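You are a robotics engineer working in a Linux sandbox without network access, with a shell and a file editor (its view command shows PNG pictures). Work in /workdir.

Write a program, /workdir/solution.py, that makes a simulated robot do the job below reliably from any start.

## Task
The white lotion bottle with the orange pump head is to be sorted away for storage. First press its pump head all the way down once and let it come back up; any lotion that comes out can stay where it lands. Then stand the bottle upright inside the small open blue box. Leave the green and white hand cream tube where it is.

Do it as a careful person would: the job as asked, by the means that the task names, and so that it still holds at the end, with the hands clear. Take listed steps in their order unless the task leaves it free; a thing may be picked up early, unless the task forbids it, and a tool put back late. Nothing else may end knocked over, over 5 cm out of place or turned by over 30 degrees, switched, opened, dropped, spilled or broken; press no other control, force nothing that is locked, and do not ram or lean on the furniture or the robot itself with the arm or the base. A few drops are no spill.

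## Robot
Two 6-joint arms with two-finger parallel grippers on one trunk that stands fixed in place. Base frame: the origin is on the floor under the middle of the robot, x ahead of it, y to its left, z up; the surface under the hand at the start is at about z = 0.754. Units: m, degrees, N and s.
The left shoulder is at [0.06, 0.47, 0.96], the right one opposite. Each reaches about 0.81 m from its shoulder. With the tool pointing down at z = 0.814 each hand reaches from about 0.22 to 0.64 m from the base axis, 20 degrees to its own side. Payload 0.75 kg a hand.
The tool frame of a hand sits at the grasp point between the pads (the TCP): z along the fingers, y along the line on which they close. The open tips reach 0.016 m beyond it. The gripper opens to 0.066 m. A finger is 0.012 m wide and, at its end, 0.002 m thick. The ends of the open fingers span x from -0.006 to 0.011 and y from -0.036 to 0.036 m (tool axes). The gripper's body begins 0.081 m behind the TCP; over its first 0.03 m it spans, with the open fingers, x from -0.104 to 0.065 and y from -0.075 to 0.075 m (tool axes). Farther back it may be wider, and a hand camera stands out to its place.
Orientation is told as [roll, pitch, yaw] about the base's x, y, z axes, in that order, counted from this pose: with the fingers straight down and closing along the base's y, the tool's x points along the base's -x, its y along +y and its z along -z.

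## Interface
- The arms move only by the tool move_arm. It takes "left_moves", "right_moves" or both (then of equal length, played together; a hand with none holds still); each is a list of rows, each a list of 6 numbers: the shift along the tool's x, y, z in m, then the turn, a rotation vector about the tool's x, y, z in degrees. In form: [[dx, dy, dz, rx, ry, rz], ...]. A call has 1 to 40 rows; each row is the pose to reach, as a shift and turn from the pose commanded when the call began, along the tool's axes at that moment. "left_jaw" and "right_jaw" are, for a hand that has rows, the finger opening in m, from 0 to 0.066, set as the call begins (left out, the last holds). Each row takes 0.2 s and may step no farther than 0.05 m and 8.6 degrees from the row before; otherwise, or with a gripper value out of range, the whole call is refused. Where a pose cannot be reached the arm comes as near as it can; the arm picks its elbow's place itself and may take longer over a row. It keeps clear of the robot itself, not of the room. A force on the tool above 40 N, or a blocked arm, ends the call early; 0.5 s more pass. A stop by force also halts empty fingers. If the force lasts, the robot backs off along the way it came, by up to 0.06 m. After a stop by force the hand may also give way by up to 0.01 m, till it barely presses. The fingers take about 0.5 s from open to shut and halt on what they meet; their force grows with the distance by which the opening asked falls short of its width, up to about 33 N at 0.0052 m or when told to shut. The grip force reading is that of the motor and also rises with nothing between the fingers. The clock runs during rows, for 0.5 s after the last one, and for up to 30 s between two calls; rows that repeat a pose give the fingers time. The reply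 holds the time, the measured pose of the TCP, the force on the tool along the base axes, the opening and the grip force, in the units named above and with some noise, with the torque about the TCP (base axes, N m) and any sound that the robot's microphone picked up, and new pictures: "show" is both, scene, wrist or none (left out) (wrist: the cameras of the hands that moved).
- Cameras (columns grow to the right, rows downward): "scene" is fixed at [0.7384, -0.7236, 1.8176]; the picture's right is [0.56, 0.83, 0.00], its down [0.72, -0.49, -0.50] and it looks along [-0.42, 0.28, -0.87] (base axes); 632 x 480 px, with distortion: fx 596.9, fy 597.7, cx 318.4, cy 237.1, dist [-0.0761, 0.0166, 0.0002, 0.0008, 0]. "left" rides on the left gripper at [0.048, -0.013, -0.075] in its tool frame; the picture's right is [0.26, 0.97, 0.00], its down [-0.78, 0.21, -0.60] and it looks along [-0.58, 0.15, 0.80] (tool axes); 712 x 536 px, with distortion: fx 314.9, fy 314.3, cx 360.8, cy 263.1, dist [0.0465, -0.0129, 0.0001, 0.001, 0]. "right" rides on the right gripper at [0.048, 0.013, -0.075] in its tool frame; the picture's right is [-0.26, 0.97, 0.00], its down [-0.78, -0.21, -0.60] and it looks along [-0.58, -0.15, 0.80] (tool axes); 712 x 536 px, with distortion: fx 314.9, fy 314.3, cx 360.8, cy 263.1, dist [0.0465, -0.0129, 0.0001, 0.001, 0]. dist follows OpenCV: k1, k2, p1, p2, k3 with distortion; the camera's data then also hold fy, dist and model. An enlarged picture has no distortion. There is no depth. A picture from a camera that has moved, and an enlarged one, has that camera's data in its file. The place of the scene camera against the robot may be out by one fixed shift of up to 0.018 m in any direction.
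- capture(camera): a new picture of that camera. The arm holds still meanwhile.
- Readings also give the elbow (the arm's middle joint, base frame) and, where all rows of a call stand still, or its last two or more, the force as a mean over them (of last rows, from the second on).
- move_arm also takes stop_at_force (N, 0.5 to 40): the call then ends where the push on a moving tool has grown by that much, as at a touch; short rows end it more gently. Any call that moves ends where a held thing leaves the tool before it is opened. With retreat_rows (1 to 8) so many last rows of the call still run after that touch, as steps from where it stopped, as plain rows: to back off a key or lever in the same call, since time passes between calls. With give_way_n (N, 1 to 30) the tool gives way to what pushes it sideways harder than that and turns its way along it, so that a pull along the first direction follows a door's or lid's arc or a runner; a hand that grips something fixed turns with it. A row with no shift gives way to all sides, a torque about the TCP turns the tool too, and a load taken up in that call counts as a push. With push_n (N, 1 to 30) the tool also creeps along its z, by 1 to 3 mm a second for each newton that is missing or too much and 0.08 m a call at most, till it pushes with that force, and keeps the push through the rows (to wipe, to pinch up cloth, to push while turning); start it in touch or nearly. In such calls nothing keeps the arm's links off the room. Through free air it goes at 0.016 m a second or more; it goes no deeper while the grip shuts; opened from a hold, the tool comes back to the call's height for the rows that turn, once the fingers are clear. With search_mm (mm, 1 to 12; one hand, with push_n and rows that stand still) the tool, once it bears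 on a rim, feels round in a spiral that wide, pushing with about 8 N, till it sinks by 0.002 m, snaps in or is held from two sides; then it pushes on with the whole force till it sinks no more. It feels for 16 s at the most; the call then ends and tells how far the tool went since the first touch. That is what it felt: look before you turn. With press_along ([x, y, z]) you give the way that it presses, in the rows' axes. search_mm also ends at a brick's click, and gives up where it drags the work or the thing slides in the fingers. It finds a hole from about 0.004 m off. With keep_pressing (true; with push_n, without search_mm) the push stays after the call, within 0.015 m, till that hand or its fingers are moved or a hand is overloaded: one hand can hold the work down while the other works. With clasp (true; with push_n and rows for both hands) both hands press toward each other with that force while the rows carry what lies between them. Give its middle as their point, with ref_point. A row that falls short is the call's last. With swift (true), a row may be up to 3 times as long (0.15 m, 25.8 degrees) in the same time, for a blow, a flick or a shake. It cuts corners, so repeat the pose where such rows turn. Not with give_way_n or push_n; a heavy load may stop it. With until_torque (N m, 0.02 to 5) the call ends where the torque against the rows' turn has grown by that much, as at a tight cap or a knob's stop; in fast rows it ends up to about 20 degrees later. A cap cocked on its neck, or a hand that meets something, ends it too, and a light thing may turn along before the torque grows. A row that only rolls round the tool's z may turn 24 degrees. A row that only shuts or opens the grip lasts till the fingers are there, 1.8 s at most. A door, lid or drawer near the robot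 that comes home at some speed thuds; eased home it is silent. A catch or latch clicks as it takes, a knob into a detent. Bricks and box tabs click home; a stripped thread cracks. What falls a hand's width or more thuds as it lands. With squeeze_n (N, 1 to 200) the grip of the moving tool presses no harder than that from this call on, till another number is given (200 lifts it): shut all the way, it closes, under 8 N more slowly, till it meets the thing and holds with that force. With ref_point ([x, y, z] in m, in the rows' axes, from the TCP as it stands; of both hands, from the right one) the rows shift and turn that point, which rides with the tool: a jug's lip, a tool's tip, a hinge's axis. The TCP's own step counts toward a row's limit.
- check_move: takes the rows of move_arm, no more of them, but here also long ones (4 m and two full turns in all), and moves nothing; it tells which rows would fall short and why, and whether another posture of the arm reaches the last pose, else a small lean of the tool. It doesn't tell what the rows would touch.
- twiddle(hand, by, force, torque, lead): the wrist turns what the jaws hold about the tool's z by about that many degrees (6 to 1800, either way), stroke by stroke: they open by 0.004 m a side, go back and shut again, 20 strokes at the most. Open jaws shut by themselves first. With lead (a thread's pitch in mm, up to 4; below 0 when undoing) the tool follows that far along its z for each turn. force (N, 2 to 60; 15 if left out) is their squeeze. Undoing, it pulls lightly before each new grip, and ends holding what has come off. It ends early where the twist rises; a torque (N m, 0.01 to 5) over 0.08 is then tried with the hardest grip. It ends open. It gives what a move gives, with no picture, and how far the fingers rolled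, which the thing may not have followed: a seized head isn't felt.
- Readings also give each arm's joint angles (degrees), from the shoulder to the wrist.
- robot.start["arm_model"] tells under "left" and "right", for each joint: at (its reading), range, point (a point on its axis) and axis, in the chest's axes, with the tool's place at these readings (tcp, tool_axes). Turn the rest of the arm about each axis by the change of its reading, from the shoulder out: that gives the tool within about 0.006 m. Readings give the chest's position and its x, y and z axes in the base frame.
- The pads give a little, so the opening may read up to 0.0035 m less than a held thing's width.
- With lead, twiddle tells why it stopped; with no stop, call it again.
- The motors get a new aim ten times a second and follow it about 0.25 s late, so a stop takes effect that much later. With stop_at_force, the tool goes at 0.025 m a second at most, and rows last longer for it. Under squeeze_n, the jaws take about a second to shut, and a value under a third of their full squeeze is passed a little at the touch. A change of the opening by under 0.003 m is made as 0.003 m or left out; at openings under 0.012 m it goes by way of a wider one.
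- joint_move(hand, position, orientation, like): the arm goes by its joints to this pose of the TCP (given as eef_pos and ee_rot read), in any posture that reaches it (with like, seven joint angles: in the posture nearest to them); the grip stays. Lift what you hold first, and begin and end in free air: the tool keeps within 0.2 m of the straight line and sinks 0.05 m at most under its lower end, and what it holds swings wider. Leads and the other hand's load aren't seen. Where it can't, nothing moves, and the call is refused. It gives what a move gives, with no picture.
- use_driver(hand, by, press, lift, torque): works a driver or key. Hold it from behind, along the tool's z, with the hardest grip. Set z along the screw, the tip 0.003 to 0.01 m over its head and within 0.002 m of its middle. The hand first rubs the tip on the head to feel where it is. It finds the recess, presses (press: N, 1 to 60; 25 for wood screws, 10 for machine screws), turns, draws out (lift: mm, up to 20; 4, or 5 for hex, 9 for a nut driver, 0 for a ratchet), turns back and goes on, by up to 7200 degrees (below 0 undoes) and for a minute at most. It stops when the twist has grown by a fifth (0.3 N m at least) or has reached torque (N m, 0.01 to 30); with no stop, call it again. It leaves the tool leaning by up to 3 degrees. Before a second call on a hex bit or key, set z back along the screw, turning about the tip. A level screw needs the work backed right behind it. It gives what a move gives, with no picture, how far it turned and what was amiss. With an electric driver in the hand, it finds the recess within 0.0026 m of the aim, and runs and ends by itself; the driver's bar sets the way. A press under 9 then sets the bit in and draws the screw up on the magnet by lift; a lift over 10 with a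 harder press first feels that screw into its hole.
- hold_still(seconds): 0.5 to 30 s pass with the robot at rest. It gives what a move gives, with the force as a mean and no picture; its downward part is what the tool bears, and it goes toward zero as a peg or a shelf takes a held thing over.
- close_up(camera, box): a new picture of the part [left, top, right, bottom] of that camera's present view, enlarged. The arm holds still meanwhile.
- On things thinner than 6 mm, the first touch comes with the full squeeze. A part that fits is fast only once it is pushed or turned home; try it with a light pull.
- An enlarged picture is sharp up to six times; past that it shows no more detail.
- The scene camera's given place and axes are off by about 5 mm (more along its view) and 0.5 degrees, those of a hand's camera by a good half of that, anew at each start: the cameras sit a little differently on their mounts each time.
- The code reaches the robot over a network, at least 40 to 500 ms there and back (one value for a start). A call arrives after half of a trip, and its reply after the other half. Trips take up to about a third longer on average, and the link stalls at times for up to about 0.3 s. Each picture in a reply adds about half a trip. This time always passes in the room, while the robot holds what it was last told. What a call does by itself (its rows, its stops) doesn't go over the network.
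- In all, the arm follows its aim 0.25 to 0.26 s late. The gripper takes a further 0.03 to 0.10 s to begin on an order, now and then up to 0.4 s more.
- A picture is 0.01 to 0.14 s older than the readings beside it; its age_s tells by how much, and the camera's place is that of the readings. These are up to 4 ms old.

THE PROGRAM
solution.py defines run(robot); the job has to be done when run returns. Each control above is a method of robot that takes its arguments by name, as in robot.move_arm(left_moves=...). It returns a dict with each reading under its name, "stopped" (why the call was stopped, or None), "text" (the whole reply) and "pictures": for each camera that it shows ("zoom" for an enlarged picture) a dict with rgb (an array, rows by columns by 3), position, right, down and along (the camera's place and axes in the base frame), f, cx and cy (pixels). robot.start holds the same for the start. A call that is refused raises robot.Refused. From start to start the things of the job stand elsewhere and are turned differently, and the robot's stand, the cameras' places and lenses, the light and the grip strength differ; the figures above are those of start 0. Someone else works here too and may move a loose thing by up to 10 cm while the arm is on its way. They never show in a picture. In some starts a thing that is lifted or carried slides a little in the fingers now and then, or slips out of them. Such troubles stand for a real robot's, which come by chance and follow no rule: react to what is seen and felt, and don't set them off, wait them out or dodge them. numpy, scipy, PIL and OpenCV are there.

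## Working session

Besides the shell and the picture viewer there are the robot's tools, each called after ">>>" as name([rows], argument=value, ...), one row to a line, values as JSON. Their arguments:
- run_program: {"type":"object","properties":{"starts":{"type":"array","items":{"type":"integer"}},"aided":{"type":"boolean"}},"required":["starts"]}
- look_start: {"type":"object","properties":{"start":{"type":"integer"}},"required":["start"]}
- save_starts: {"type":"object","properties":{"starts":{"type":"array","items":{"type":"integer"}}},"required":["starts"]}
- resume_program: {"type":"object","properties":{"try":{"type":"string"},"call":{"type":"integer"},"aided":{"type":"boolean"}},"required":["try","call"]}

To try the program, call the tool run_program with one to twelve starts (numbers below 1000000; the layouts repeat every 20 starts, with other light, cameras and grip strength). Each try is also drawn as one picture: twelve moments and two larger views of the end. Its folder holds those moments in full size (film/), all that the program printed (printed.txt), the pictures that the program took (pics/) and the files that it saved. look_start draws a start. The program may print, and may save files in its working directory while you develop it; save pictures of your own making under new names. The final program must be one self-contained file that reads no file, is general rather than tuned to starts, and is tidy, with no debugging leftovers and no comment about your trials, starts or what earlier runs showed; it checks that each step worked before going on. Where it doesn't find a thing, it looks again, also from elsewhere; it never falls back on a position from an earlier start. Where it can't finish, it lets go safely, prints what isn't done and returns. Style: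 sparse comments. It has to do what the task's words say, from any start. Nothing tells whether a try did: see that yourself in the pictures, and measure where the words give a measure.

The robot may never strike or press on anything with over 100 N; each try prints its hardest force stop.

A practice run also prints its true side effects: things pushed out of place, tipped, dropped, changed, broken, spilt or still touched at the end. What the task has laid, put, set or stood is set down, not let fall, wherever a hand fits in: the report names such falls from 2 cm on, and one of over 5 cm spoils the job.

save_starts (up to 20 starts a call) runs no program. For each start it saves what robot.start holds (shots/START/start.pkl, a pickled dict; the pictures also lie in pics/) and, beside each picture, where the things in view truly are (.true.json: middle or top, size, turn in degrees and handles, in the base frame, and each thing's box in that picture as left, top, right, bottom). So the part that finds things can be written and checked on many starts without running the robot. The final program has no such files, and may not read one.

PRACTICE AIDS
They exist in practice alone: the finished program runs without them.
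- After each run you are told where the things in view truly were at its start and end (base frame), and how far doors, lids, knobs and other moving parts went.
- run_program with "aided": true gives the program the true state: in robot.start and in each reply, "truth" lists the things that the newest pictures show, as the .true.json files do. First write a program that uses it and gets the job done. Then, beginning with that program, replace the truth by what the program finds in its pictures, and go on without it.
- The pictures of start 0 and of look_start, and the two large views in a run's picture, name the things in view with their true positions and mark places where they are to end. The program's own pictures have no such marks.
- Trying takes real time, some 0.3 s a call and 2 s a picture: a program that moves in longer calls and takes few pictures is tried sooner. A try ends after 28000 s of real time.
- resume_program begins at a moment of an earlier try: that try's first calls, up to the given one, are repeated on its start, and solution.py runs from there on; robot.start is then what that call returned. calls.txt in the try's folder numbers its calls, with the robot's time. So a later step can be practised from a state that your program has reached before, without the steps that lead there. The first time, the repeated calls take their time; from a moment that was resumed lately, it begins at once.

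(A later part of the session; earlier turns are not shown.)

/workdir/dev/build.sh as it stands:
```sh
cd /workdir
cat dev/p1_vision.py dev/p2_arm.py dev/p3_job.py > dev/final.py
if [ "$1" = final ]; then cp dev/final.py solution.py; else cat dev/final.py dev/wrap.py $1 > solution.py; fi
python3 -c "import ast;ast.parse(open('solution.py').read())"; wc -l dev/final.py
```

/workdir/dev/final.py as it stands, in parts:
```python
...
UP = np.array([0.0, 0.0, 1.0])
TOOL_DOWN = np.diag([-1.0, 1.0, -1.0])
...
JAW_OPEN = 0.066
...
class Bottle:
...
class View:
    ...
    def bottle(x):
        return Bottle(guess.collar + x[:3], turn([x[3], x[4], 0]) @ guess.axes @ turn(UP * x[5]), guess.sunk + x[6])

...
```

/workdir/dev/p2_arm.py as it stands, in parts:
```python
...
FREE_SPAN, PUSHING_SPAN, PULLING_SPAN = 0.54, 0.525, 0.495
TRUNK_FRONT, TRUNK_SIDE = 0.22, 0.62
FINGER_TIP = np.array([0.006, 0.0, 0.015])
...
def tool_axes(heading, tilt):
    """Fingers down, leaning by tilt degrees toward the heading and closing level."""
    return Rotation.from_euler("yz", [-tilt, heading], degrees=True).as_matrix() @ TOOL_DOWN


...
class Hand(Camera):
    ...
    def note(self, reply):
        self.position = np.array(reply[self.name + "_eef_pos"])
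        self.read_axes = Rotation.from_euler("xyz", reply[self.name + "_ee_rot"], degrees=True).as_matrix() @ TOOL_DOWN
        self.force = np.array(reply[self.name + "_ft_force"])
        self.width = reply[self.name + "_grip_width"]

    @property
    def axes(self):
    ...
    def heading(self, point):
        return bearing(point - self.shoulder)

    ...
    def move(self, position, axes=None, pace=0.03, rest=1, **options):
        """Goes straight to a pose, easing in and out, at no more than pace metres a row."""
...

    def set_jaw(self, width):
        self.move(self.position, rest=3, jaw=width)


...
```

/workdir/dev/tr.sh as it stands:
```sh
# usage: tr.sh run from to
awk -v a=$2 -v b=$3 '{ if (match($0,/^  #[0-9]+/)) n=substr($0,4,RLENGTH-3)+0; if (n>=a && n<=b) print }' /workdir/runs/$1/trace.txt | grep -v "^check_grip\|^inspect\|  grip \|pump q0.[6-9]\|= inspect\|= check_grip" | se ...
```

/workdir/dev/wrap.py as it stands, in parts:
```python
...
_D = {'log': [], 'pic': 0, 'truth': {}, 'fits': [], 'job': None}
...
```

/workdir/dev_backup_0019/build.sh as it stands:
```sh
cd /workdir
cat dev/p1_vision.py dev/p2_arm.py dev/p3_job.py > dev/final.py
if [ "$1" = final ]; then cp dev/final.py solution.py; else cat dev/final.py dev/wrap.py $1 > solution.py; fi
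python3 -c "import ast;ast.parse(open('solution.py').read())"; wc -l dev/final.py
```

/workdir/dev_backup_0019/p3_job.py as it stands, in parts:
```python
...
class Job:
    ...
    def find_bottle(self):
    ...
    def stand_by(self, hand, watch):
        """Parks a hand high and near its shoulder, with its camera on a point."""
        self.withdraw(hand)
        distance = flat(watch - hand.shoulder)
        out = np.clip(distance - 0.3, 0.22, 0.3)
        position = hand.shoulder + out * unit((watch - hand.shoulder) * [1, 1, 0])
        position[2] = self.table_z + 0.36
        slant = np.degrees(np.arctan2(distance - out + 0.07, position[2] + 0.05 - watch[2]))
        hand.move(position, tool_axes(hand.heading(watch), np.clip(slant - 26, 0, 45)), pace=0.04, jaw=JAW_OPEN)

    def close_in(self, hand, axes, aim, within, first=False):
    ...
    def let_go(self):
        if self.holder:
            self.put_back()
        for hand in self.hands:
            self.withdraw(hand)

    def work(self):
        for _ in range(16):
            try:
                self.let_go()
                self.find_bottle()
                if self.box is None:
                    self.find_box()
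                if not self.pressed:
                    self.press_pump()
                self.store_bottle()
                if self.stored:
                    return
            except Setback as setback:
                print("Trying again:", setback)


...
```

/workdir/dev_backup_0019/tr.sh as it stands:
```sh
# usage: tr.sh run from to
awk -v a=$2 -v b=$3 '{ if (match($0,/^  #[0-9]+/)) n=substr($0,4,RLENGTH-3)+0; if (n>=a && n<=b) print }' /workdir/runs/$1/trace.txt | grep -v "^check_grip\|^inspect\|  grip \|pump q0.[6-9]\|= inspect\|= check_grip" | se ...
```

>>> run_program(starts=[40000,41101,42202,43303,44404,45505,46606,47707,48808,49909])

```text
start 40000: the program ran to its end; ended at 113 s after 133 calls; force stops 0; side effects: none; picture: runs/052_start40000/film.png
truly, at the start (base frame, m): body lotion pump bottle pump middle [0.515, 0.062, 0.939], slid to -0.0 (shut 0.0, open 0.013); body lotion pump bottle middle [0.51, 0.054, 0.829], turned -124.0 degrees; card box top [0.567, -0.213, 0.744], turned -141.0 degrees; white plastic pouch middle [0.223, 0.644, 0.747]; upper organiser drawer middle [0.66, 0.708, 0.808], slid to 0.0 (shut 0.0, open 0.13); gift box middle [0.567, -0.213, 0.766], turned -141.0 degrees
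truly, at the end (base frame, m): body lotion pump bottle pump middle [0.58, -0.222, 0.943], slid to -0.0 (shut 0.0, open 0.013); body lotion pump bottle middle [0.571, -0.222, 0.833], turned -177.0 degrees; card box top [0.567, -0.213, 0.744], turned -141.0 degrees; hand cream tube middle [0.32, 0.185, 0.81], turned -47.0 degrees
truly, parts that move: body lotion pump bottle pump slides from 0 (shut) to 13 (open) mm: -0 at the start, -0 to 13 on the way, -0 at the end; upper organiser drawer slides from 0 (shut) to 130 (open) mm: 0 at the start, 0 to 0 on the way, 0 at the end; binder clip jaw turns from 0 (shut) to 40 (open) degrees: -0 at the start, -0 to -0 on the way, -0 at the end

start 41101: the program ran to its end; ended at 149 s after 131 calls; force stops 0; side effects: none; picture: runs/052_start41101/film.png
truly, at the start (base frame, m): body lotion pump bottle pump middle [0.365, 0.04, 0.951], slid to -0.0 (shut 0.0, open 0.013); body lotion pump bottle middle [0.359, 0.048, 0.841], turned 128.0 degrees; card box top [0.549, 0.0, 0.756], turned -25.0 degrees; hand cream tube middle [0.305, 0.154, 0.822], turned -51.0 degrees
truly, at the end (base frame, m): body lotion pump bottle pump middle [0.56, -0.005, 0.955], slid to -0.0 (shut 0.0, open 0.013); body lotion pump bottle middle [0.551, -0.001, 0.845], turned 157.0 degrees; card box top [0.549, 0.0, 0.756], turned -25.0 degrees; hand cream tube middle [0.305, 0.154, 0.822], turned -51.0 degrees
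truly, parts that move: body lotion pump bottle pump slides from 0 (shut) to 13 (open) mm: -0 at the start, -0 to 13 on the way, -0 at the end; binder clip jaw turns from 0 (shut) to 40 (open) degrees: -0 at the start, -0 to -0 on the way, -0 at the end

start 42202: the program ran to its end; ended at 142 s after 148 calls; force stops 0; side effects: none; picture: runs/052_start42202/film.png
truly, at the start (base frame, m): body lotion pump bottle pump middle [0.414, -0.23, 0.952], slid to -0.0 (shut 0.0, open 0.013); body lotion pump bottle middle [0.415, -0.221, 0.842], turned 89.0 degrees; card box top [0.295, -0.48, 0.758], turned -122.0 degrees; gift box middle [0.295, -0.48, 0.78], turned -122.0 degrees
truly, at the end (base frame, m): body lotion pump bottle pump middle [0.287, -0.484, 0.956], slid to -0.0 (shut 0.0, open 0.013); body lotion pump bottle middle [0.296, -0.48, 0.846], turned 25.0 degrees; gift box middle [0.295, -0.48, 0.78], turned -122.0 degrees
truly, parts that move: body lotion pump bottle pump slides from 0 (shut) to 13 (open) mm: -0 at the start, -0 to 13 on the way, -0 at the end
Trying again: the bottle has slid in the fingers

start 43303: the program ran to its end; ended at 122 s after 127 calls; force stops 0; side effects: none; picture: runs/052_start43303/film.png
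truly, at the start (base frame, m): body lotion pump bottle pump middle [0.411, 0.098, 0.942], slid to -0.0 (shut 0.0, open 0.013); body lotion pump bottle middle [0.415, 0.089, 0.832], turned -65.0 degrees; card box top [0.577, 0.01, 0.747], turned -128.0 degrees; hand cream tube middle [0.279, 0.253, 0.813], turned -44.0 degrees
truly, at the end (base frame, m): body lotion pump bottle pump middle [0.577, 0.017, 0.946], slid to -0.0 (shut 0.0, open 0.013); body lotion pump bottle middle [0.58, 0.008, 0.836], turned -71.0 degrees; hand cream tube middle [0.279, 0.253, 0.813], turned -44.0 degrees
truly, parts that move: body lotion pump bottle pump slides from 0 (shut) to 13 (open) mm: -0 at the start, -0 to 13 on the way, -0 at the end; binder clip jaw turns from 0 (shut) to 40 (open) degrees: -0 at the start, -0 to -0 on the way, -0 at the end

start 44404: the program ran to its end; ended at 136 s after 146 calls; force stops 0; side effects: none; picture: runs/052_start44404/film.png
truly, at the start (base frame, m): body lotion pump bottle pump middle [0.469, 0.179, 0.95], slid to -0.0 (shut 0.0, open 0.013); body lotion pump bottle middle [0.478, 0.183, 0.84], turned 24.0 degrees; card box top [0.486, -0.056, 0.755], turned -102.0 degrees; hand cream tube middle [0.321, 0.26, 0.821], turned -44.0 degrees
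truly, at the end (base frame, m): body lotion pump bottle pump middle [0.476, -0.062, 0.954], slid to -0.0 (shut 0.0, open 0.013); body lotion pump bottle middle [0.484, -0.057, 0.844], turned 25.0 degrees; hand cream tube middle [0.321, 0.26, 0.821], turned -44.0 degrees
truly, parts that move: body lotion pump bottle pump slides from 0 (shut) to 13 (open) mm: -0 at the start, -0 to 13 on the way, -0 at the end; binder clip jaw turns from 0 (shut) to 40 (open) degrees: -0 at the start, -0 to -0 on the way, -0 at the end

start 45505: the program ran to its end; ended at 123 s after 136 calls; force stops 0; side effects: none; picture: runs/052_start45505/film.png
truly, at the start (base frame, m): body lotion pump bottle pump middle [0.435, 0.071, 0.955], slid to -0.0 (shut 0.0, open 0.013); body lotion pump bottle middle [0.434, 0.081, 0.845], turned 97.0 degrees; card box top [0.576, -0.206, 0.76], turned -141.0 degrees; white plastic pouch middle [0.269, 0.597, 0.762]; hand cream tube middle [0.283, 0.06, 0.826], turned -47.0 degrees; clear tape middle [0.314, 0.548, 0.765]
truly, at the end (base frame, m): body lotion pump bottle pump middle [0.575, -0.217, 0.959], slid to -0.0 (shut 0.0, open 0.013); body lotion pump bottle middle [0.577, -0.207, 0.849], turned 78.0 degrees; card box top [0.576, -0.206, 0.76], turned -141.0 degrees; hand cream tube middle [0.283, 0.06, 0.826], turned -47.0 degrees
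truly, parts that move: body lotion pump bottle pump slides from 0 (shut) to 13 (open) mm: -0 at the start, -0 to 13 on the way, -0 at the end; binder clip jaw turns from 0 (shut) to 40 (open) degrees: -0 at the start, -0 to -0 on the way, -0 at the end

start 46606: the program ran to its end; ended at 120 s after 127 calls; force stops 0; side effects: none; picture: runs/052_start46606/film.png
truly, at the start (base frame, m): body lotion pump bottle pump middle [0.387, 0.109, 0.949], slid to -0.0 (shut 0.0, open 0.013); body lotion pump bottle middle [0.395, 0.115, 0.839], turned 40.0 degrees; card box top [0.495, -0.061, 0.754], turned -11.0 degrees; hand cream tube middle [0.27, 0.118, 0.82], turned -45.0 degrees; gift box middle [0.495, -0.061, 0.776], turned -11.0 degrees
truly, at the end (base frame, m): body lotion pump bottle pump middle [0.493, -0.073, 0.953], slid to -0.0 (shut 0.0, open 0.013); body lotion pump bottle middle [0.498, -0.065, 0.843], turned 63.0 degrees; card box top [0.495, -0.061, 0.754], turned -11.0 degrees; hand cream tube middle [0.27, 0.118, 0.82], turned -45.0 degrees
truly, parts that move: body lotion pump bottle pump slides from 0 (shut) to 13 (open) mm: -0 at the start, -0 to 13 on the way, -0 at the end; binder clip jaw turns from 0 (shut) to 40 (open) degrees: -0 at the start, -0 to -0 on the way, -0 at the end

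start 47707: the program ran to its end; ended at 259 s after 239 calls; force stops 0; side effects: none; picture: runs/052_start47707/film.png
truly, at the start (base frame, m): body lotion pump bottle pump middle [0.432, 0.136, 0.955], slid to -0.0 (shut 0.0, open 0.013); body lotion pump bottle middle [0.432, 0.146, 0.845], turned 90.0 degrees; card box top [0.63, -0.065, 0.761], turned -162.0 degrees; hand cream tube middle [0.412, 0.291, 0.827], turned -44.0 degrees
truly, at the end (base frame, m): body lotion pump bottle pump middle [0.487, 0.027, 0.955], slid to -0.0 (shut 0.0, open 0.013); body lotion pump bottle middle [0.483, 0.037, 0.845], turned 112.0 degrees; card box top [0.63, -0.065, 0.761], turned -162.0 degrees; gift box middle [0.63, -0.065, 0.783], turned -162.0 degrees; hand cream tube middle [0.412, 0.291, 0.827], turned -44.0 degrees
truly, parts that move: body lotion pump bottle pump slides from 0 (shut) to 13 (open) mm: -0 at the start, -0 to 13 on the way, -0 at the end; binder clip jaw turns from 0 (shut) to 40 (open) degrees: -0 at the start, -0 to -0 on the way, -0 at the end
Trying again: the bottle slipped out of the fingers
Trying again: the right hand fell short
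Trying again: the right hand fell short
Trying again: the right hand fell short
Trying again: the right hand fell short
Trying again: the right hand fell short
Trying again: the right hand fell short
Trying again: the right hand fell short
Trying again: the right hand fell short
Trying again: the right hand fell short
Trying again: the right hand fell short
Trying again: the right hand fell short
Trying again: the right hand fell short
Trying again: the right hand fell short
Trying again: the right hand fell short
Not done: the bottle doesn't stand in the blue box.

start 48808: the program ran to its end; ended at 118 s after 125 calls; force stops 0; side effects: none; picture: runs/052_start48808/film.png
truly, at the start (base frame, m): body lotion pump bottle pump middle [0.228, 0.201, 0.943], slid to -0.0 (shut 0.0, open 0.013); body lotion pump bottle middle [0.23, 0.191, 0.833], turned -79.0 degrees; card box top [0.503, 0.041, 0.749], turned 173.0 degrees; hand cream tube middle [0.198, 0.325, 0.815], turned -43.0 degrees
truly, at the end (base frame, m): body lotion pump bottle pump middle [0.499, 0.049, 0.947], slid to -0.0 (shut 0.0, open 0.013); body lotion pump bottle middle [0.506, 0.042, 0.837], turned -46.0 degrees; card box top [0.503, 0.041, 0.749], turned 173.0 degrees; hand cream tube middle [0.198, 0.325, 0.815], turned -43.0 degrees
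truly, parts that move: body lotion pump bottle pump slides from 0 (shut) to 13 (open) mm: -0 at the start, -0 to 13 on the way, -0 at the end; binder clip jaw turns from 0 (shut) to 40 (open) degrees: -0 at the start, -0 to -0 on the way, -0 at the end

start 49909: the program ran to its end; ended at 114 s after 129 calls; force stops 0; side effects: none; picture: runs/052_start49909/film.png
truly, at the start (base frame, m): body lotion pump bottle pump middle [0.446, 0.204, 0.941], slid to -0.0 (shut 0.0, open 0.013); body lotion pump bottle middle [0.456, 0.204, 0.831], turned 5.0 degrees; card box top [0.463, -0.057, 0.747], turned 87.0 degrees; hand cream tube middle [0.311, 0.217, 0.813], turned -46.0 degrees; gift box middle [0.463, -0.057, 0.769], turned 87.0 degrees
truly, at the end (base frame, m): body lotion pump bottle pump middle [0.458, -0.051, 0.945], slid to -0.0 (shut 0.0, open 0.013); body lotion pump bottle middle [0.467, -0.056, 0.835], turned -33.0 degrees; card box top [0.463, -0.057, 0.747], turned 87.0 degrees; hand cream tube middle [0.311, 0.217, 0.813], turned -46.0 degrees
truly, parts that move: body lotion pump bottle pump slides from 0 (shut) to 13 (open) mm: -0 at the start, -0 to 13 on the way, -0 at the end; binder clip jaw turns from 0 (shut) to 40 (open) degrees: -0 at the start, -0 to -0 on the way, -0 at the end
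```

View /workdir/runs/052_start47707/film.png

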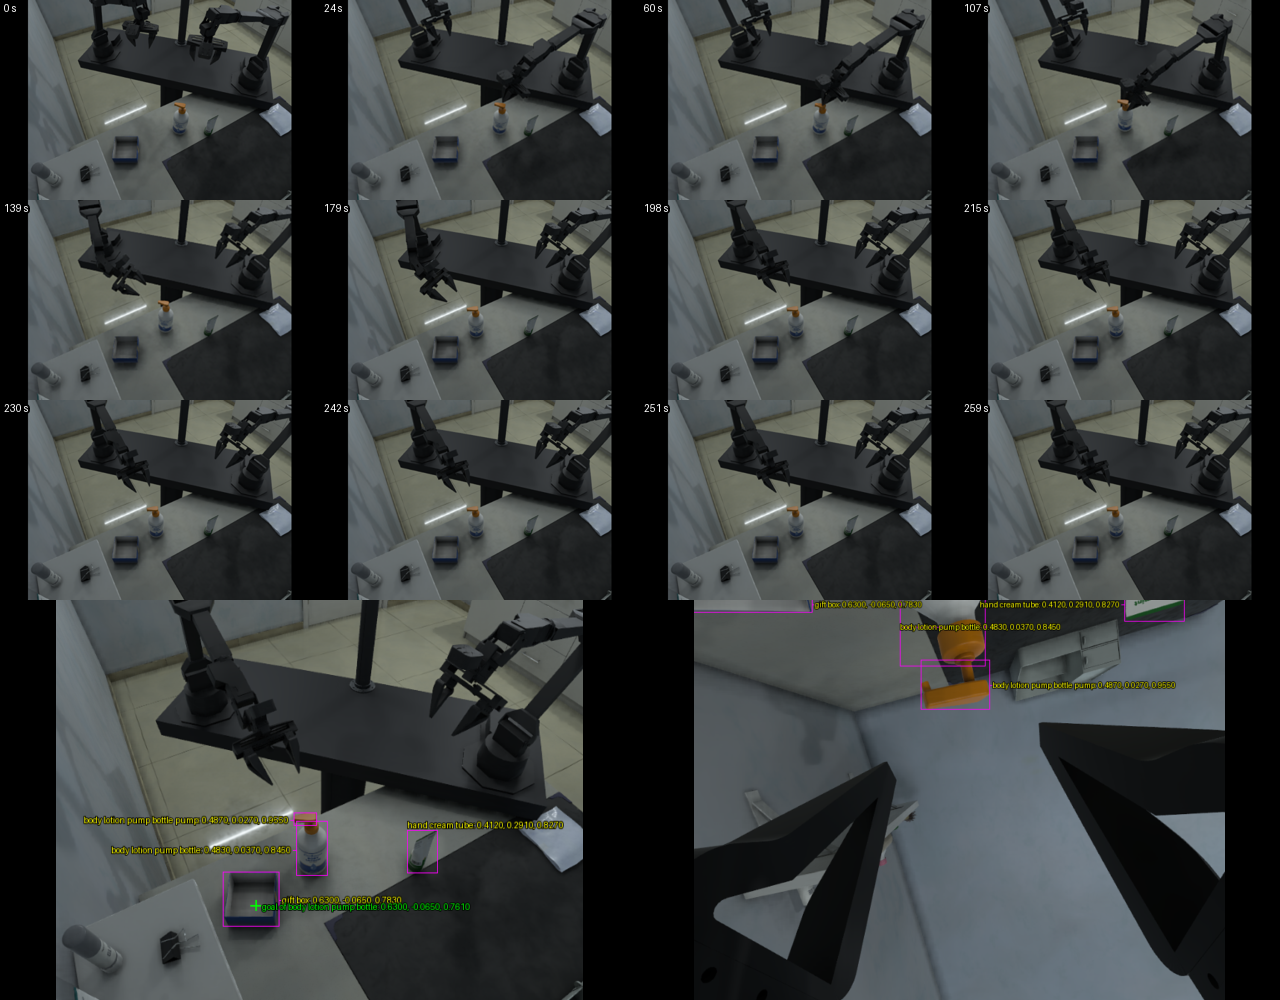

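```bash
cd /workdir && ls runs/052_start47707; sed -n 100,150p runs/052_start47707/calls.txt | cut -c1-200
```

```text
calls.txt
film
film.png
pics
printed.txt
solution.py
100 125.2 s move_arm
101 125.7 s close_up
102 126.3 s close_up
103 127.2 s close_up
104 127.8 s close_up
105 128.6 s capture
106 129.2 s close_up
107 129.9 s close_up
108 130.5 s close_up
109 131.3 s capture
110 133.3 s move_arm
111 137.0 s move_arm
112 137.4 s capture
113 139.1 s move_arm
114 139.5 s capture
115 142.8 s move_arm
116 143.2 s capture
117 145.7 s move_arm
118 146.1 s capture
119 148.2 s move_arm
120 148.5 s capture
121 150.8 s move_arm
122 151.2 s capture
123 153.5 s move_arm
124 153.8 s capture
125 155.6 s move_arm
126 155.9 s capture
127 156.6 s close_up
128 157.2 s close_up
129 159.7 s move_arm
130 160.2 s capture
131 160.8 s close_up
132 161.4 s close_up
133 164.3 s move_arm
134 166.2 s move_arm
135 166.6 s capture
136 168.7 s move_arm
137 170.2 s move_arm
138 170.6 s capture
139 173.7 s move_arm
140 174.2 s capture
141 176.3 s move_arm
142 176.7 s capture
143 177.2 s close_up
144 177.9 s close_up
145 178.5 s close_up
146 179.3 s capture
147 180.9 s move_arm
148 183.2 s move_arm
149 183.6 s capture
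150 184.1 s close_up
```

```bash
cd /workdir && sh dev/build.sh
```

```text
1282 dev/final.py
```

>>> run_program(starts=[47707], aided=true)

```text
start 47707: the program ran to its end; ended at 373 s after 298 calls; force stops 0; side effects: none; picture: runs/053_start47707/film.png
truly, at the start (base frame, m): body lotion pump bottle pump middle [0.432, 0.136, 0.955], slid to -0.0 (shut 0.0, open 0.013); body lotion pump bottle middle [0.432, 0.146, 0.845], turned 90.0 degrees; card box top [0.63, -0.065, 0.761], turned -162.0 degrees; hand cream tube middle [0.412, 0.291, 0.827], turned -44.0 degrees
truly, at the end (base frame, m): body lotion pump bottle pump middle [0.623, -0.073, 0.959], slid to -0.0 (shut 0.0, open 0.013); body lotion pump bottle middle [0.629, -0.065, 0.849], turned 54.0 degrees; hand cream tube middle [0.412, 0.291, 0.827], turned -44.0 degrees
truly, parts that move: body lotion pump bottle pump slides from 0 (shut) to 13 (open) mm: -0 at the start, -0 to 13 on the way, -0 at the end; binder clip jaw turns from 0 (shut) to 40 (open) degrees: -0 at the start, -0 to -0 on the way, -0 at the end
Trying again: the bottle slipped out of the fingers
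Trying again: the bottle slipped out of the fingers
Trying again: the bottle slipped out of the fingers
maxF 35 cpu 20 peels 1 presses 1 presslean 1.0 lean 4.8 later sunk 0.0 rim [-0. -0.] final [-1.   0.  -0.3]
```

```bash
cd /workdir && sed -n 147,172p runs/052_start47707/calls.txt | tr '\n' ';'; ls runs/052_start47707/pics | tail -5; cat > solution.py <<'EOF'
def run(robot):
    s=robot.start
    for k in ('right_eef_pos','right_ee_rot','right_joint angles','right_elbow','right_ft_force','stopped'): print(k,s.get(k))
    print([l for l in s['text'].split('\n') if not l.startswith(('t:','left','right','chest'))])
    if 'arm_model' in s: print(s['arm_model']['right']['range'])
EOF
```

```text
147 180.9 s move_arm;148 183.2 s move_arm;149 183.6 s capture;150 184.1 s close_up;151 184.8 s close_up;152 185.4 s close_up;153 186.2 s capture;154 187.8 s move_arm;155 189.0 s move_arm;156 189.4 s capture;157 190.0 s close_up;158 190.7 s close_up;159 191.2 s close_up;160 192.1 s capture;161 193.7 s move_arm;162 194.7 s move_arm;163 195.2 s capture;164 195.8 s close_up;165 196.4 s close_up;166 197.0 s close_up;167 197.9 s capture;168 199.5 s move_arm;169 200.6 s move_arm;170 201.1 s capture;171 201.6 s close_up;172 202.3 s close_up;260_zoom.png
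261_zoom.json
261_zoom.png
262_scene.json
262_scene.png
```

>>> resume_program(try="052_start47707", call=148)

```text
start 47707: the program ran to its end; ended at 183 s after 0 calls; force stops 0; side effects: none; picture: runs/054_start47707/film.png
truly, at the start (base frame, m): body lotion pump bottle pump middle [0.432, 0.136, 0.955], slid to -0.0 (shut 0.0, open 0.013); body lotion pump bottle middle [0.432, 0.146, 0.845], turned 90.0 degrees; card box top [0.63, -0.065, 0.761], turned -162.0 degrees; hand cream tube middle [0.412, 0.291, 0.827], turned -44.0 degrees
truly, at the end (base frame, m): body lotion pump bottle pump middle [0.487, 0.027, 0.955], slid to -0.0 (shut 0.0, open 0.013); body lotion pump bottle middle [0.483, 0.037, 0.845], turned 112.0 degrees; card box top [0.63, -0.065, 0.761], turned -162.0 degrees; gift box middle [0.63, -0.065, 0.783], turned -162.0 degrees; hand cream tube middle [0.412, 0.291, 0.827], turned -44.0 degrees
truly, parts that move: body lotion pump bottle pump slides from 0 (shut) to 13 (open) mm: -0 at the start, -0 to 13 on the way, -0 at the end; binder clip jaw turns from 0 (shut) to 40 (open) degrees: -0 at the start, -0 to -0 on the way, -0 at the end
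right_eef_pos [0.4304, -0.0493, 1.0156]
right_ee_rot [6.7, -66.6, 42.8]
right_joint angles [47.9, 11.1, 0.0, 108.5, 162.4, 6.6, -160.5]
right_elbow [0.1381, -0.384, 1.2432]
right_ft_force [11.6, 11.2, -3.9]
stopped None
[]
[[-175.0, 175.0], [-104.0, 70.0], [0.0, 0.0], [2.0, 178.0], [-175.0, 175.0], [-105.0, 126.0], [-175.0, 175.0]]
```

>>> resume_program(try="052_start47707", call=141)

```text
start 47707: the program ran to its end; ended at 176 s after 0 calls; force stops 0; side effects: none; picture: runs/055_start47707/film.png
truly, at the start (base frame, m): body lotion pump bottle pump middle [0.432, 0.136, 0.955], slid to -0.0 (shut 0.0, open 0.013); body lotion pump bottle middle [0.432, 0.146, 0.845], turned 90.0 degrees; card box top [0.63, -0.065, 0.761], turned -162.0 degrees; hand cream tube middle [0.412, 0.291, 0.827], turned -44.0 degrees
truly, at the end (base frame, m): body lotion pump bottle pump middle [0.487, 0.027, 0.955], slid to -0.0 (shut 0.0, open 0.013); body lotion pump bottle middle [0.483, 0.037, 0.845], turned 112.0 degrees; card box top [0.63, -0.065, 0.761], turned -162.0 degrees; gift box middle [0.63, -0.065, 0.783], turned -162.0 degrees; hand cream tube middle [0.412, 0.291, 0.827], turned -44.0 degrees; binder clip middle [0.853, -0.01, 1.155], turned 36.0 degrees; binder clip jaw middle [0.858, -0.016, 1.163], turned to -0.0 degrees (shut 0.0, open 40.0)
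truly, parts that move: body lotion pump bottle pump slides from 0 (shut) to 13 (open) mm: -0 at the start, -0 to 13 on the way, -0 at the end; binder clip jaw turns from 0 (shut) to 40 (open) degrees: -0 at the start, -0 to -0 on the way, -0 at the end
right_eef_pos [0.481, -0.0827, 1.0123]
right_ee_rot [7.7, -66.6, 66.6]
right_joint angles [29.4, 20.0, 0.0, 95.8, 83.4, 41.3, -99.9]
right_elbow [0.1981, -0.392, 1.2222]
right_ft_force [13.9, 7.9, -3.4]
stopped None
[]
[[-175.0, 175.0], [-104.0, 70.0], [0.0, 0.0], [2.0, 178.0], [-175.0, 175.0], [-105.0, 126.0], [-175.0, 175.0]]
```

>>> resume_program(try="052_start47707", call=162)

```text
start 47707: the program ran to its end; ended at 195 s after 0 calls; force stops 0; side effects: none; picture: runs/056_start47707/film.png
truly, at the start (base frame, m): body lotion pump bottle pump middle [0.432, 0.136, 0.955], slid to -0.0 (shut 0.0, open 0.013); body lotion pump bottle middle [0.432, 0.146, 0.845], turned 90.0 degrees; card box top [0.63, -0.065, 0.761], turned -162.0 degrees; hand cream tube middle [0.412, 0.291, 0.827], turned -44.0 degrees
truly, at the end (base frame, m): body lotion pump bottle pump middle [0.487, 0.027, 0.955], slid to -0.0 (shut 0.0, open 0.013); body lotion pump bottle middle [0.483, 0.037, 0.845], turned 112.0 degrees; card box top [0.63, -0.065, 0.761], turned -162.0 degrees; gift box middle [0.63, -0.065, 0.783], turned -162.0 degrees; hand cream tube middle [0.412, 0.291, 0.827], turned -44.0 degrees
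truly, parts that move: body lotion pump bottle pump slides from 0 (shut) to 13 (open) mm: -0 at the start, -0 to -0 on the way, -0 at the end
right_eef_pos [0.4294, -0.0489, 1.0155]
right_ee_rot [7.1, -66.6, 41.4]
right_joint angles [48.6, 11.1, 0.0, 108.7, 175.5, 6.5, -172.7]
right_elbow [0.1371, -0.383, 1.2432]
right_ft_force [11.4, 10.4, -2.9]
stopped None
[]
[[-175.0, 175.0], [-104.0, 70.0], [0.0, 0.0], [2.0, 178.0], [-175.0, 175.0], [-105.0, 126.0], [-175.0, 175.0]]
```

```bash
cd /workdir && for f in runs/0[45]*/trace.txt; do python3 - "$f" <<'EOF'
import sys,re
f=sys.argv[1]; ctx='';out=[]
for l in open(f):
    if not l.startswith(' ') and l.split() and l.split()[0] in('take','release','stand_by','press_pump','carry','enter_box','lower','put_back','peel_off'): ctx=l.split()[0]
    m=re.search(r'#(\d+) .* j(-?\d+),(-?\d+)',l)
    if m and (abs(int(m[2]))>75 or int(m[3])<5): out.append('%s#%s(%s,%s)'%(ctx[:4],m[1],m[2],m[3]))
if out: print(f.split('/')[1],len(out),' '.join(sorted(out,key=lambda s:-abs(int(re.search(r'\((-?\d+)',s)[1])))[:4]))
EOF
done
```

```text
040_start389 7 #6(-117,21) #9(-115,21) #7(-110,21) #10(-108,21)
042_start242 3 lowe#166(-76,23) rele#169(-76,24) rele#170(-76,24)
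042_start46 37 take#70(88,43) take#72(88,43) lowe#80(88,43) lowe#81(88,43)
042_start52 29 take#66(88,40) take#68(88,40) take#101(87,40) take#103(87,40)
042_start9707 19 rele#176(-89,27) take#130(-88,37) take#131(-88,37) take#133(-88,35)
043_start389 4 peel#15(-115,25) peel#16(-109,25) peel#18(-104,26) peel#20(-82,33)
045_start19616 5 peel#15(-125,11) peel#18(-114,12) peel#16(-113,11) peel#20(-107,13)
046_start389 2 take#97(-77,30) take#99(-77,29)
046_start455 8 take#62(82,29) take#63(81,28) take#60(77,33) lowe#113(77,48)
046_start46 14 take#61(88,44) take#63(88,43) take#59(84,45) carr#67(83,44)
046_start478 7 take#120(96,14) take#119(94,14) take#116(84,16) take#122(84,14)
046_start52 14 take#64(88,39) take#68(87,39) take#66(86,39) take#61(84,42)
046_start9707 18 rele#169(89,31) take#115(86,42) take#117(86,38) take#121(85,38)
051_start21818 8 take#121(86,13) take#122(86,13) take#123(84,13) take#125(83,13)
051_start52 10 take#64(87,40) take#66(87,40) carr#78(87,28) take#60(83,41)
053_start47707 80 take#227(92,42) take#228(92,42) take#229(92,42) take#231(91,39)
```

```bash
cd /workdir && cat dev/x5.py; tail -16 dev/p2_arm.py; python3 - <<'EOF'
p='dev/p2_arm.py'; s=open(p).read()
s=s.replace('''        self.width = reply[self.name + "_grip_width"]
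''','''        self.width = reply[self.name + "_grip_width"]
        self.joints = reply[self.name + "_joint angles"]
''')
s=s.replace('''    def set_jaw(self, width):
''','''    def unwind(self, position, axes):
        """Rises into free air, then goes by the joints to a pose with the wrist's rolls near zero."""
        self.move(self.position + 0.08 * UP)
        angles = Rotation.from_matrix(axes @ TOOL_DOWN).as_euler("xyz", degrees=True)
        self.note(self.robot.joint_move(hand=self.name, position=position.tolist(), orientation=angles.tolist(),
                                        like=[*self.joints[:4], 0, 60, 0]))

    def set_jaw(self, width):
''')
open(p,'w').write(s)
p='dev/p3_job.py'; s=open(p).read()
s=s.replace('''        hand.move(position, tool_axes(hand.heading(watch), np.clip(slant - 26, 0, 45)), pace=0.04, jaw=JAW_OPEN)
''','''        axes = tool_axes(hand.heading(watch), np.clip(slant - 26, 0, 45))
        if abs(hand.joints[4]) > ROLLED_OVER:
            hand.unwind(position, axes)
        hand.move(position, axes, pace=0.04, jaw=JAW_OPEN)
''')
s=s.replace('''                self.let_go()
                self.find_bottle()
''','''                self.let_go()
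                for hand in self.hands if self.bottle else []:
                    self.stand_by(hand, self.bottle.collar)
                self.find_bottle()
''')
open(p,'w').write(s)
p='dev/p2_arm.py'; s=open(p).read()
s=s.replace('''TRUNK_FRONT, TRUNK_SIDE''','''ROLLED_OVER = 120
TRUNK_FRONT, TRUNK_SIDE''',1)
open(p,'w').write(s)
EOF
cat > dev/x6.py <<'EOF'

_run6 = run
_ji = Job.__init__
def _init(s, robot):
    _ji(s, robot); s.pressed = True; _D['job'] = s
    s.bottle = Bottle(np.array([0.483, 0.037, 0.92]), np.eye(3))
Job.__init__ = _init
def run(robot):
    pics = {}
    for c in ('scene', 'left', 'right'): pics[c] = robot.capture(camera=c)['pictures'][c]
    r = robot.hold_still(seconds=0.5)
    robot.start.update({k: v for k, v in r.items() if k != 'pictures'}); robot.start['pictures'] = pics
    _run6(robot)
EOF
sh dev/build.sh dev/x6.py
```

```text
def _run(robot):
    st = dict(robot.hold_still(seconds=0.5)); st['arm_model'] = {'left': {'point': [[0.06, 0.47, -0.048], [0.06, 0.47, 0.0], [0.06, 0.47, 0.0], [0.1079, 0.4701, 0.3021], [0.3019, 0.4703, 0.3505], [0.399, 0.4705, 0.3748], [0.3975, 0.4705, 0.27]]}, 'right': {'point': [[0.06, -0.47, -0.0481], [0.06, -0.47, 0.0], [0.06, -0.47, 0.0], [0.0477, -0.4733, 0.3056], [0.2351, -0.4228, 0.3541], [0.3287, -0.3976, 0.3783], [0.3279, -0.3981, 0.2736]]}}
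    st['pictures'] = {c: robot.capture(camera=c)['pictures'][c] for c in ('scene', 'left', 'right')}
    robot.start = st
    job = _D['job'] = Job(robot)
    hand = min(job.hands, key=lambda h: h.position[2])
    job.bottle = Bottle(hand.point(PAD_MIDDLE) - 0.03 * UP, np.eye(3))
    job.sight_head(hand)
    job.table_z = job.bottle.at(0)[2] - 0.001
    job.holder = hand
    job.hold(job.bottle)
    if hand.width < 0.024: Job.lost = lambda self: False
    job.release()

    if best is None:
        raise GiveUp("no arm can bring the bottle to the box")
    return best, final


def plan_press(hands, bottle):
    options = []
    for hand in hands:
        for tilt in range(0, 70, 5):
            axes = tool_axes(hand.heading(bottle.collar), tilt)
            position = bottle.at(HEAD_TOP + 0.02) - axes @ FINGER_TIP
            options.append((hand.strain(position, axes) + ((tilt - 30) / 35) ** 2, hand, axes))
    cost, hand, axes = min(options, key=lambda option: option[0])
    if cost == np.inf:
        raise GiveUp("no arm reaches the pump")
    return hand, axes
1296 dev/final.py
```

>>> resume_program(try="052_start47707", call=162, aided=true)

```text
start 47707: the program ran to its end; ended at 293 s after 79 calls; force stops 0; side effects: none; picture: runs/057_start47707/film.png
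truly, at the start (base frame, m): body lotion pump bottle pump middle [0.432, 0.136, 0.955], slid to -0.0 (shut 0.0, open 0.013); body lotion pump bottle middle [0.432, 0.146, 0.845], turned 90.0 degrees; card box top [0.63, -0.065, 0.761], turned -162.0 degrees; hand cream tube middle [0.412, 0.291, 0.827], turned -44.0 degrees
truly, at the end (base frame, m): body lotion pump bottle pump middle [0.632, -0.071, 0.959], slid to -0.0 (shut 0.0, open 0.013); body lotion pump bottle middle [0.629, -0.061, 0.849], turned 108.0 degrees; hand cream tube middle [0.412, 0.291, 0.827], turned -44.0 degrees
truly, parts that move: body lotion pump bottle pump slides from 0 (shut) to 13 (open) mm: -0 at the start, -0 to -0 on the way, -0 at the end; binder clip jaw turns from 0 (shut) to 40 (open) degrees: -0 at the start, -0 to -0 on the way, -0 at the end
maxF 28 cpu 6 peels 0 presses 0 presslean 0.0 lean 2.4 later sunk 0.0 rim [0.9 0.9] final [-1.   4.  -0.3]
```

>>> resume_program(try="052_start47707", call=141, aided=true)

```text
start 47707: the program ran to its end; ended at 421 s after 188 calls; force stops 0; side effects: none; picture: runs/058_start47707/film.png
truly, at the start (base frame, m): body lotion pump bottle pump middle [0.432, 0.136, 0.955], slid to -0.0 (shut 0.0, open 0.013); body lotion pump bottle middle [0.432, 0.146, 0.845], turned 90.0 degrees; card box top [0.63, -0.065, 0.761], turned -162.0 degrees; hand cream tube middle [0.412, 0.291, 0.827], turned -44.0 degrees
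truly, at the end (base frame, m): body lotion pump bottle pump middle [0.636, -0.072, 0.959], slid to -0.0 (shut 0.0, open 0.013); body lotion pump bottle middle [0.629, -0.065, 0.849], turned 136.0 degrees; hand cream tube middle [0.412, 0.291, 0.827], turned -44.0 degrees
truly, parts that move: body lotion pump bottle pump slides from 0 (shut) to 13 (open) mm: -0 at the start, -0 to 1.8 on the way, -0 at the end; binder clip jaw turns from 0 (shut) to 40 (open) degrees: -0 at the start, -0 to -0 on the way, -0 at the end
Trying again: the bottle has slid in the fingers
Trying again: the bottle slipped out of the fingers
maxF 27 cpu 12 peels 1 presses 0 presslean 1.9 lean 6.5 later sunk 1.8 rim [ 2.7 -0.1] final [-1.   0.  -0.3]
```

```bash
cd /workdir && sh dev/tr.sh 057_start47707 1 22 | grep -v "box q"; echo; grep -n "peel_off\|slipped\|slid in" runs/058_start47707/trace.txt runs/053_start47707/trace.txt | cut -c1-140; n=$(grep -n "^peel_off" runs/058_start47707/trace.txt | head -1 | cut -d: -f1); sed -n "$((n-24)),$((n+22))p" runs/058_start47707/trace.txt | grep -v "^check_grip\|  grip \|= check" | sed "s/  */ /g" | cut -c1-190
```

```text
 #1 199.7 l 3 [ 269.8 254.8 1108.8] [ 0.5 -31.6 -45.7] F [ -4.5 6.5 -10.6] w 0.0661 0.2 j-1,64 | [483. 37. 921.7] lean 0.0
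stand_by right 
 #2 201.2 r 6 [ 424.8 -49.9 1041.1] [ 6.5 -65.6 41.9] F [ 1.3 -0.5 -8.7] w 0.0661 0.2 j172,0 | [483. 37. 921.7] lean 0.0
 #3 205.6 r 0 [ 254. -237.1 1104.2] [ 0.1 -33.8 50.2] F [6.8 6.3 4.7] w 0.0661 0.1 j0,61 | [483. 37. 921.7] lean 0.0
 #4 206.9 r 2 [ 251.4 -240.8 1110.4] [ -0.3 -34.9 50.3] F [7.6 6.6 5.2] w 0.0661 0.1 j-0,61 | [483. 37. 921.7] lean 0.0
find_bottle
find_box
store_bottle
locate_box 
 = locate_box collar err [ -0.3 -11.3 8.6] foot err [ -0.3 -11.3 8.6] FUSED [-9.1 -4.4]
stand_by left 
 #12 213.1 l 3 [ 275.6 256.6 1109. ] [ -0.2 -35.6 -44.8] F [ 5.1 -7.5 8.6] w 0.0661 0.0 j0,60 | [483. 37. 921.7] lean 0.0
take right tilt 60 heads [19.6 14.8] cost 3.0
 #13 216.6 r 13 [ 370.4 -17.3 1017. ] [ -0.3 -59.8 19.7] F [ -4. -13.8 0. ] w 0.0661 0.1 j-68,45 | [483. 37. 921.7] lean 0.0
 #15 218.6 r 2 [ 379.8 -16.3 1010. ] [ 3. -59.1 16.9] F [ -6.6 -12.6 0.4] w 0.0661 0.0 j-68,43 | [483. 37. 921.7] lean 0.0
 #17 222.4 r 10 [437.9 7.9 954.2] [ 3.7 -58.9 16.7] F [ -7.8 -12.6 2.7] w 0.0661 0.1 j-72,36 | [483. 37. 921.7] lean 0.0
 #19 225.1 r 5 [470.9 19. 933.3] [ 4.4 -58.5 15.5] F [ -9.3 -13.3 1.9] w 0.0661 0.0 j-71,35 | [483. 37. 921.7] lean 0.0
 #21 227.4 r 3 [485.8 25.1 922.3] [ 4.5 -58.9 15.6] F [ -9.1 -13.5 3.6] w 0.0661 0.0 j-71,34 | [483. 37. 921.7] lean 0.0

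runs/058_start47707/trace.txt:62:!! carry Setback('the bottle has slid in the fingers')
runs/058_start47707/trace.txt:63:!! store_bottle Setback('the bottle has slid in the fingers')
runs/058_start47707/trace.txt:76:!! check_grip Setback('the bottle slipped out of the fingers')
runs/058_start47707/trace.txt:77:!! lower Setback('the bottle slipped out of the fingers')
runs/058_start47707/trace.txt:157:!! check_grip Setback('the bottle slipped out of the fingers')
runs/058_start47707/trace.txt:158:!! bring Setback('the bottle slipped out of the fingers')
runs/058_start47707/trace.txt:159:!! carry Setback('the bottle slipped out of the fingers')
runs/058_start47707/trace.txt:160:!! store_bottle Setback('the bottle slipped out of the fingers')
runs/058_start47707/trace.txt:163:!! check_grip Setback('the bottle slipped out of the fingers')
runs/058_start47707/trace.txt:165:!! check_grip Setback('the bottle slipped out of the fingers')
runs/058_start47707/trace.txt:179:peel_off right 
runs/053_start47707/trace.txt:242:!! check_grip Setback('the bottle slipped out of the fingers')
runs/053_start47707/trace.txt:243:!! bring Setback('the bottle slipped out of the fingers')
runs/053_start47707/trace.txt:244:!! carry Setback('the bottle slipped out of the fingers')
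runs/053_start47707/trace.txt:245:!! store_bottle Setback('the bottle slipped out of the fingers')
runs/053_start47707/trace.txt:248:!! check_grip Setback('the bottle slipped out of the fingers')
runs/053_start47707/trace.txt:250:!! check_grip Setback('the bottle slipped out of the fingers')
runs/053_start47707/trace.txt:304:!! check_grip Setback('the bottle slipped out of the fingers')
runs/053_start47707/trace.txt:305:!! bring Setback('the bottle slipped out of the fingers')
runs/053_start47707/trace.txt:306:!! carry Setback('the bottle slipped out of the fingers')
runs/053_start47707/trace.txt:307:!! store_bottle Setback('the bottle slipped out of the fingers')
runs/053_start47707/trace.txt:310:!! check_grip Setback('the bottle slipped out of the fingers')
runs/053_start47707/trace.txt:312:!! check_grip Setback('the bottle slipped out of the fingers')
runs/053_start47707/trace.txt:320:peel_off right 
runs/053_start47707/trace.txt:378:!! check_grip Setback('the bottle slipped out of the fingers')
runs/053_start47707/trace.txt:379:!! bring Setback('the bottle slipped out of the fingers')
runs/053_start47707/trace.txt:380:!! carry Setback('the bottle slipped out of the fingers')
runs/053_start47707/trace.txt:381:!! store_bottle Setback('the bottle slipped out of the fingers')
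runs/053_start47707/trace.txt:384:!! check_grip Setback('the bottle slipped out of the fingers')
runs/053_start47707/trace.txt:386:!! check_grip Setback('the bottle slipped out of the fingers')
 #79 283.1 r 4 [506. 6.8 949.5] [ 7.6 -63.4 11.6] F [ 3.6 3.8 -0.1] w 0.0269 0.0 j-79,32 stopped in row 4 (right hand): the held thing left the tool; the comma ['foot-box [-123.7 62.2 -0.8]'
!! check_grip Setback('the bottle slipped out of the fingers')
!! bring Setback('the bottle slipped out of the fingers')
!! carry Setback('the bottle slipped out of the fingers')
!! store_bottle Setback('the bottle slipped out of the fingers')
put_back
!! check_grip Setback('the bottle slipped out of the fingers')
!! check_grip Setback('the bottle slipped out of the fingers')
release
 #80 285.0 r 4 [505.9 7.1 949.5] [ 7.2 -63.5 12.2] F [3.4 8.5 0.9] w 0.0358 0.3 j-80,32 ['foot-box [-124. 63. -2.1]'] | [508.2 13.2 923.2] lean 5.3 sunk -0.0
back_off right 
 #81 pump q0.81 [514.3 4.2 923.4] lean 5.9 sunk 0.0 err [ 6. -9. 0.2]
 #82 287.4 r 5 [486.3 0.1 947.3] [ 4.6 -62.4 14.4] F [10.3 14.6 -4.9] w 0.0358 0.1 j-80,34 | [506. -3. 921.7] lean 0.0 sunk -0.0
 #83 288.9 r 3 [485.1 -1. 952.4] [ 6.5 -62.7 12.5] F [ 9. 12. -7.7] w 0.0358 0.7 j-80,34 | [506. -3. 921.7] lean 0.0 sunk -0.0
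 #84 290.2 r 2 [483.7 -1.1 953.7] [ 7.2 -62.7 11.7] F [11.5 19.2 -9.6] w 0.0358 0.0 j-80,34 | [505.6 -2. 921.7] lean 0.2 sunk -0.0
 #85 291.5 r 2 [484.2 -0.8 956. ] [ 7.4 -63.2 11.7] F [10.3 14.7 -9.2] w 0.0358 0.1 j-81,34 | [504.3 -2.7 923.2] lean 4.1 sunk -0.0
 #86 pump q0.85 [509.7 -11.8 923.5] lean 5.3 sunk 0.0 err [ 5.4 -9.2 0.3]
 #87 295.1 r 10 [ 407.8 -25.2 1000.5] [ 7.5 -64. 11.9] F [ 9.7 16.6 -9.2] w 0.0358 0.0 j-81,40 | [428.3 -27.4 967.7] lean 4.4 sunk -0.0
 #88 296.4 r 2 [ 406.1 -27.6 1004.2] [ 7.1 -63.6 12.1] F [ 3.9 4.1 -12.2] w 0.0358 0.1 j-80,40 | [425.9 -30.3 971.1] lean 6.5 sunk -0.0
 #89 pump q0.06 [465.2 -29.4 940.8] lean 4.6 sunk 0.0 err [ 38.6 0.3 -30.4]
 #89 pump q0.79 [431.4 -38.5 971.4] lean 5.5 sunk -0.0 err [ 4.8 -8.9 0.2]
peel_off right 
 #90 299.2 r 4 [ 406. -28.1 1014.9] [ 7.6 -64.3 11.9] F [ 1. 0.4 -7.5] w 0.0658 0.1 j-80,40 | [410. -29. 921.7] lean 0.0 sunk -0.0
 #91 pump q0.14 [396.8 -44.7 969.4] lean 10.6 sunk -0.0 err [-13.2 -15.7 47.7]
 #91 pump q0.17 [425.4 -37.5 947. ] lean 6.9 sunk -0.0 err [15.4 -8.5 25.2]
 #92 302.5 r 7 [407.3 -27.1 998.8] [ 12.7 -66. 7. ] F [-0.3 1.6 4.5] w 0.0658 0.1 j-88,40 | [410. -29. 921.7] lean 0.0 sunk -0.0
 #93 304.2 r 4 [405.8 -28.9 976.4] [ 7.9 -64.5 11.7] F [-1.9 -6.1 2.6] w 0.0658 0.2 j-88,39 | [410. -29. 921.6] lean 0.0 sunk 0.7
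 #94 306.9 r 9 [405.7 -28.5 956.1] [-52.7 -51.7 65. ] F [ -4.4 -13.6 2.7] w 0.0661 0.5 j-84,56 | [410. -29. 921.5] lean 0.0 sunk 0.6
 #95 308.2 r 2 [407.9 -34.5 953.8] [-53.7 -50.7 66. ] F [ 4.3 15.7 -0.5] w 0.0661 0.3 j-84,56 | [411.7 -33.6 922.6] lean 1.9 sunk 1.8
back_off right 
 #96 pump None 
 #96 pump q0.73 [416.8 -41.4 921.9] lean 3.7 sunk 0.0 err [ 5.1 -7.7 -0.7]
 #97 310.9 r 5 [385.4 -38.4 955.7] [-53. -49.9 65.1] F [ 4.3 6.8 -7. ] w 0.0658 0.0 j-82,58 | [410. -30.1 921.7] lean 0.3 sunk -0.0
 #98 312.2 r 2 [384. -37.1 961. ] [-53.5 -50.5 65.7] F [ 5.5 13.3 -5. ] w 0.0658 0.0 j-83,58 | [410. -29. 921.7] lean 0.0 sunk -0.0
 #99 pump q0.92 [414.6 -38.2 922.3] lean 0.4 sunk 0.0 err [ 4.6 -9.2 0.6]
 #100 315.7 r 10 [302.1 -43. 997.1] [-54.2 -51.1 66.3] F [ 3.7 14.4 -4. ] w 0.0658 0.0 j-77,68 | [410. -29. 921.7] lean 0.0 sunk -0.0
 #101 317.3 r 3 [ 300.8 -45.4 1003.8] [-54.5 -50.6 66.6] F [ 1.2 5.6 -6.9] w 0.0658 0.1 j-77,68 | [410. -29. 921.7] lean 0.0 sunk -0.0
 #102 pump q0.97 [415.4 -42.1 922.8] lean 0.8 sunk 0.0 err [ 5.4 -13.1 1.1]
 #103 319.6 r 4 [ 300.8 -45.4 1003.8] [-54.5 -50.6 66.6] F [ 2.9 5.2 -5.8] w 0.0658 0.0 j-77,68 | [410. -29. 921.7] lean 0.0 sunk -0.0
stand_by left 
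 #104 321.2 l 4 [ 229.8 224.9 1115.9] [ 0. -32.6 -55.1] F [-3.4 7.6 -8.2] w 0.0661 0.0 j-0,65 | [410. -29. 921.7] lean 0.0 sunk -0.0
stand_by right 
 #105 324.7 r 13 [ 222. -276.8 1119.6] [ 3.9 -30.8 46.9] F [-0.3 3.3 -7.4] w 0.0658 0.1 j4,71 | [410. -29. 921.7] lean 0.0 sunk -0.0
find_bottle
```

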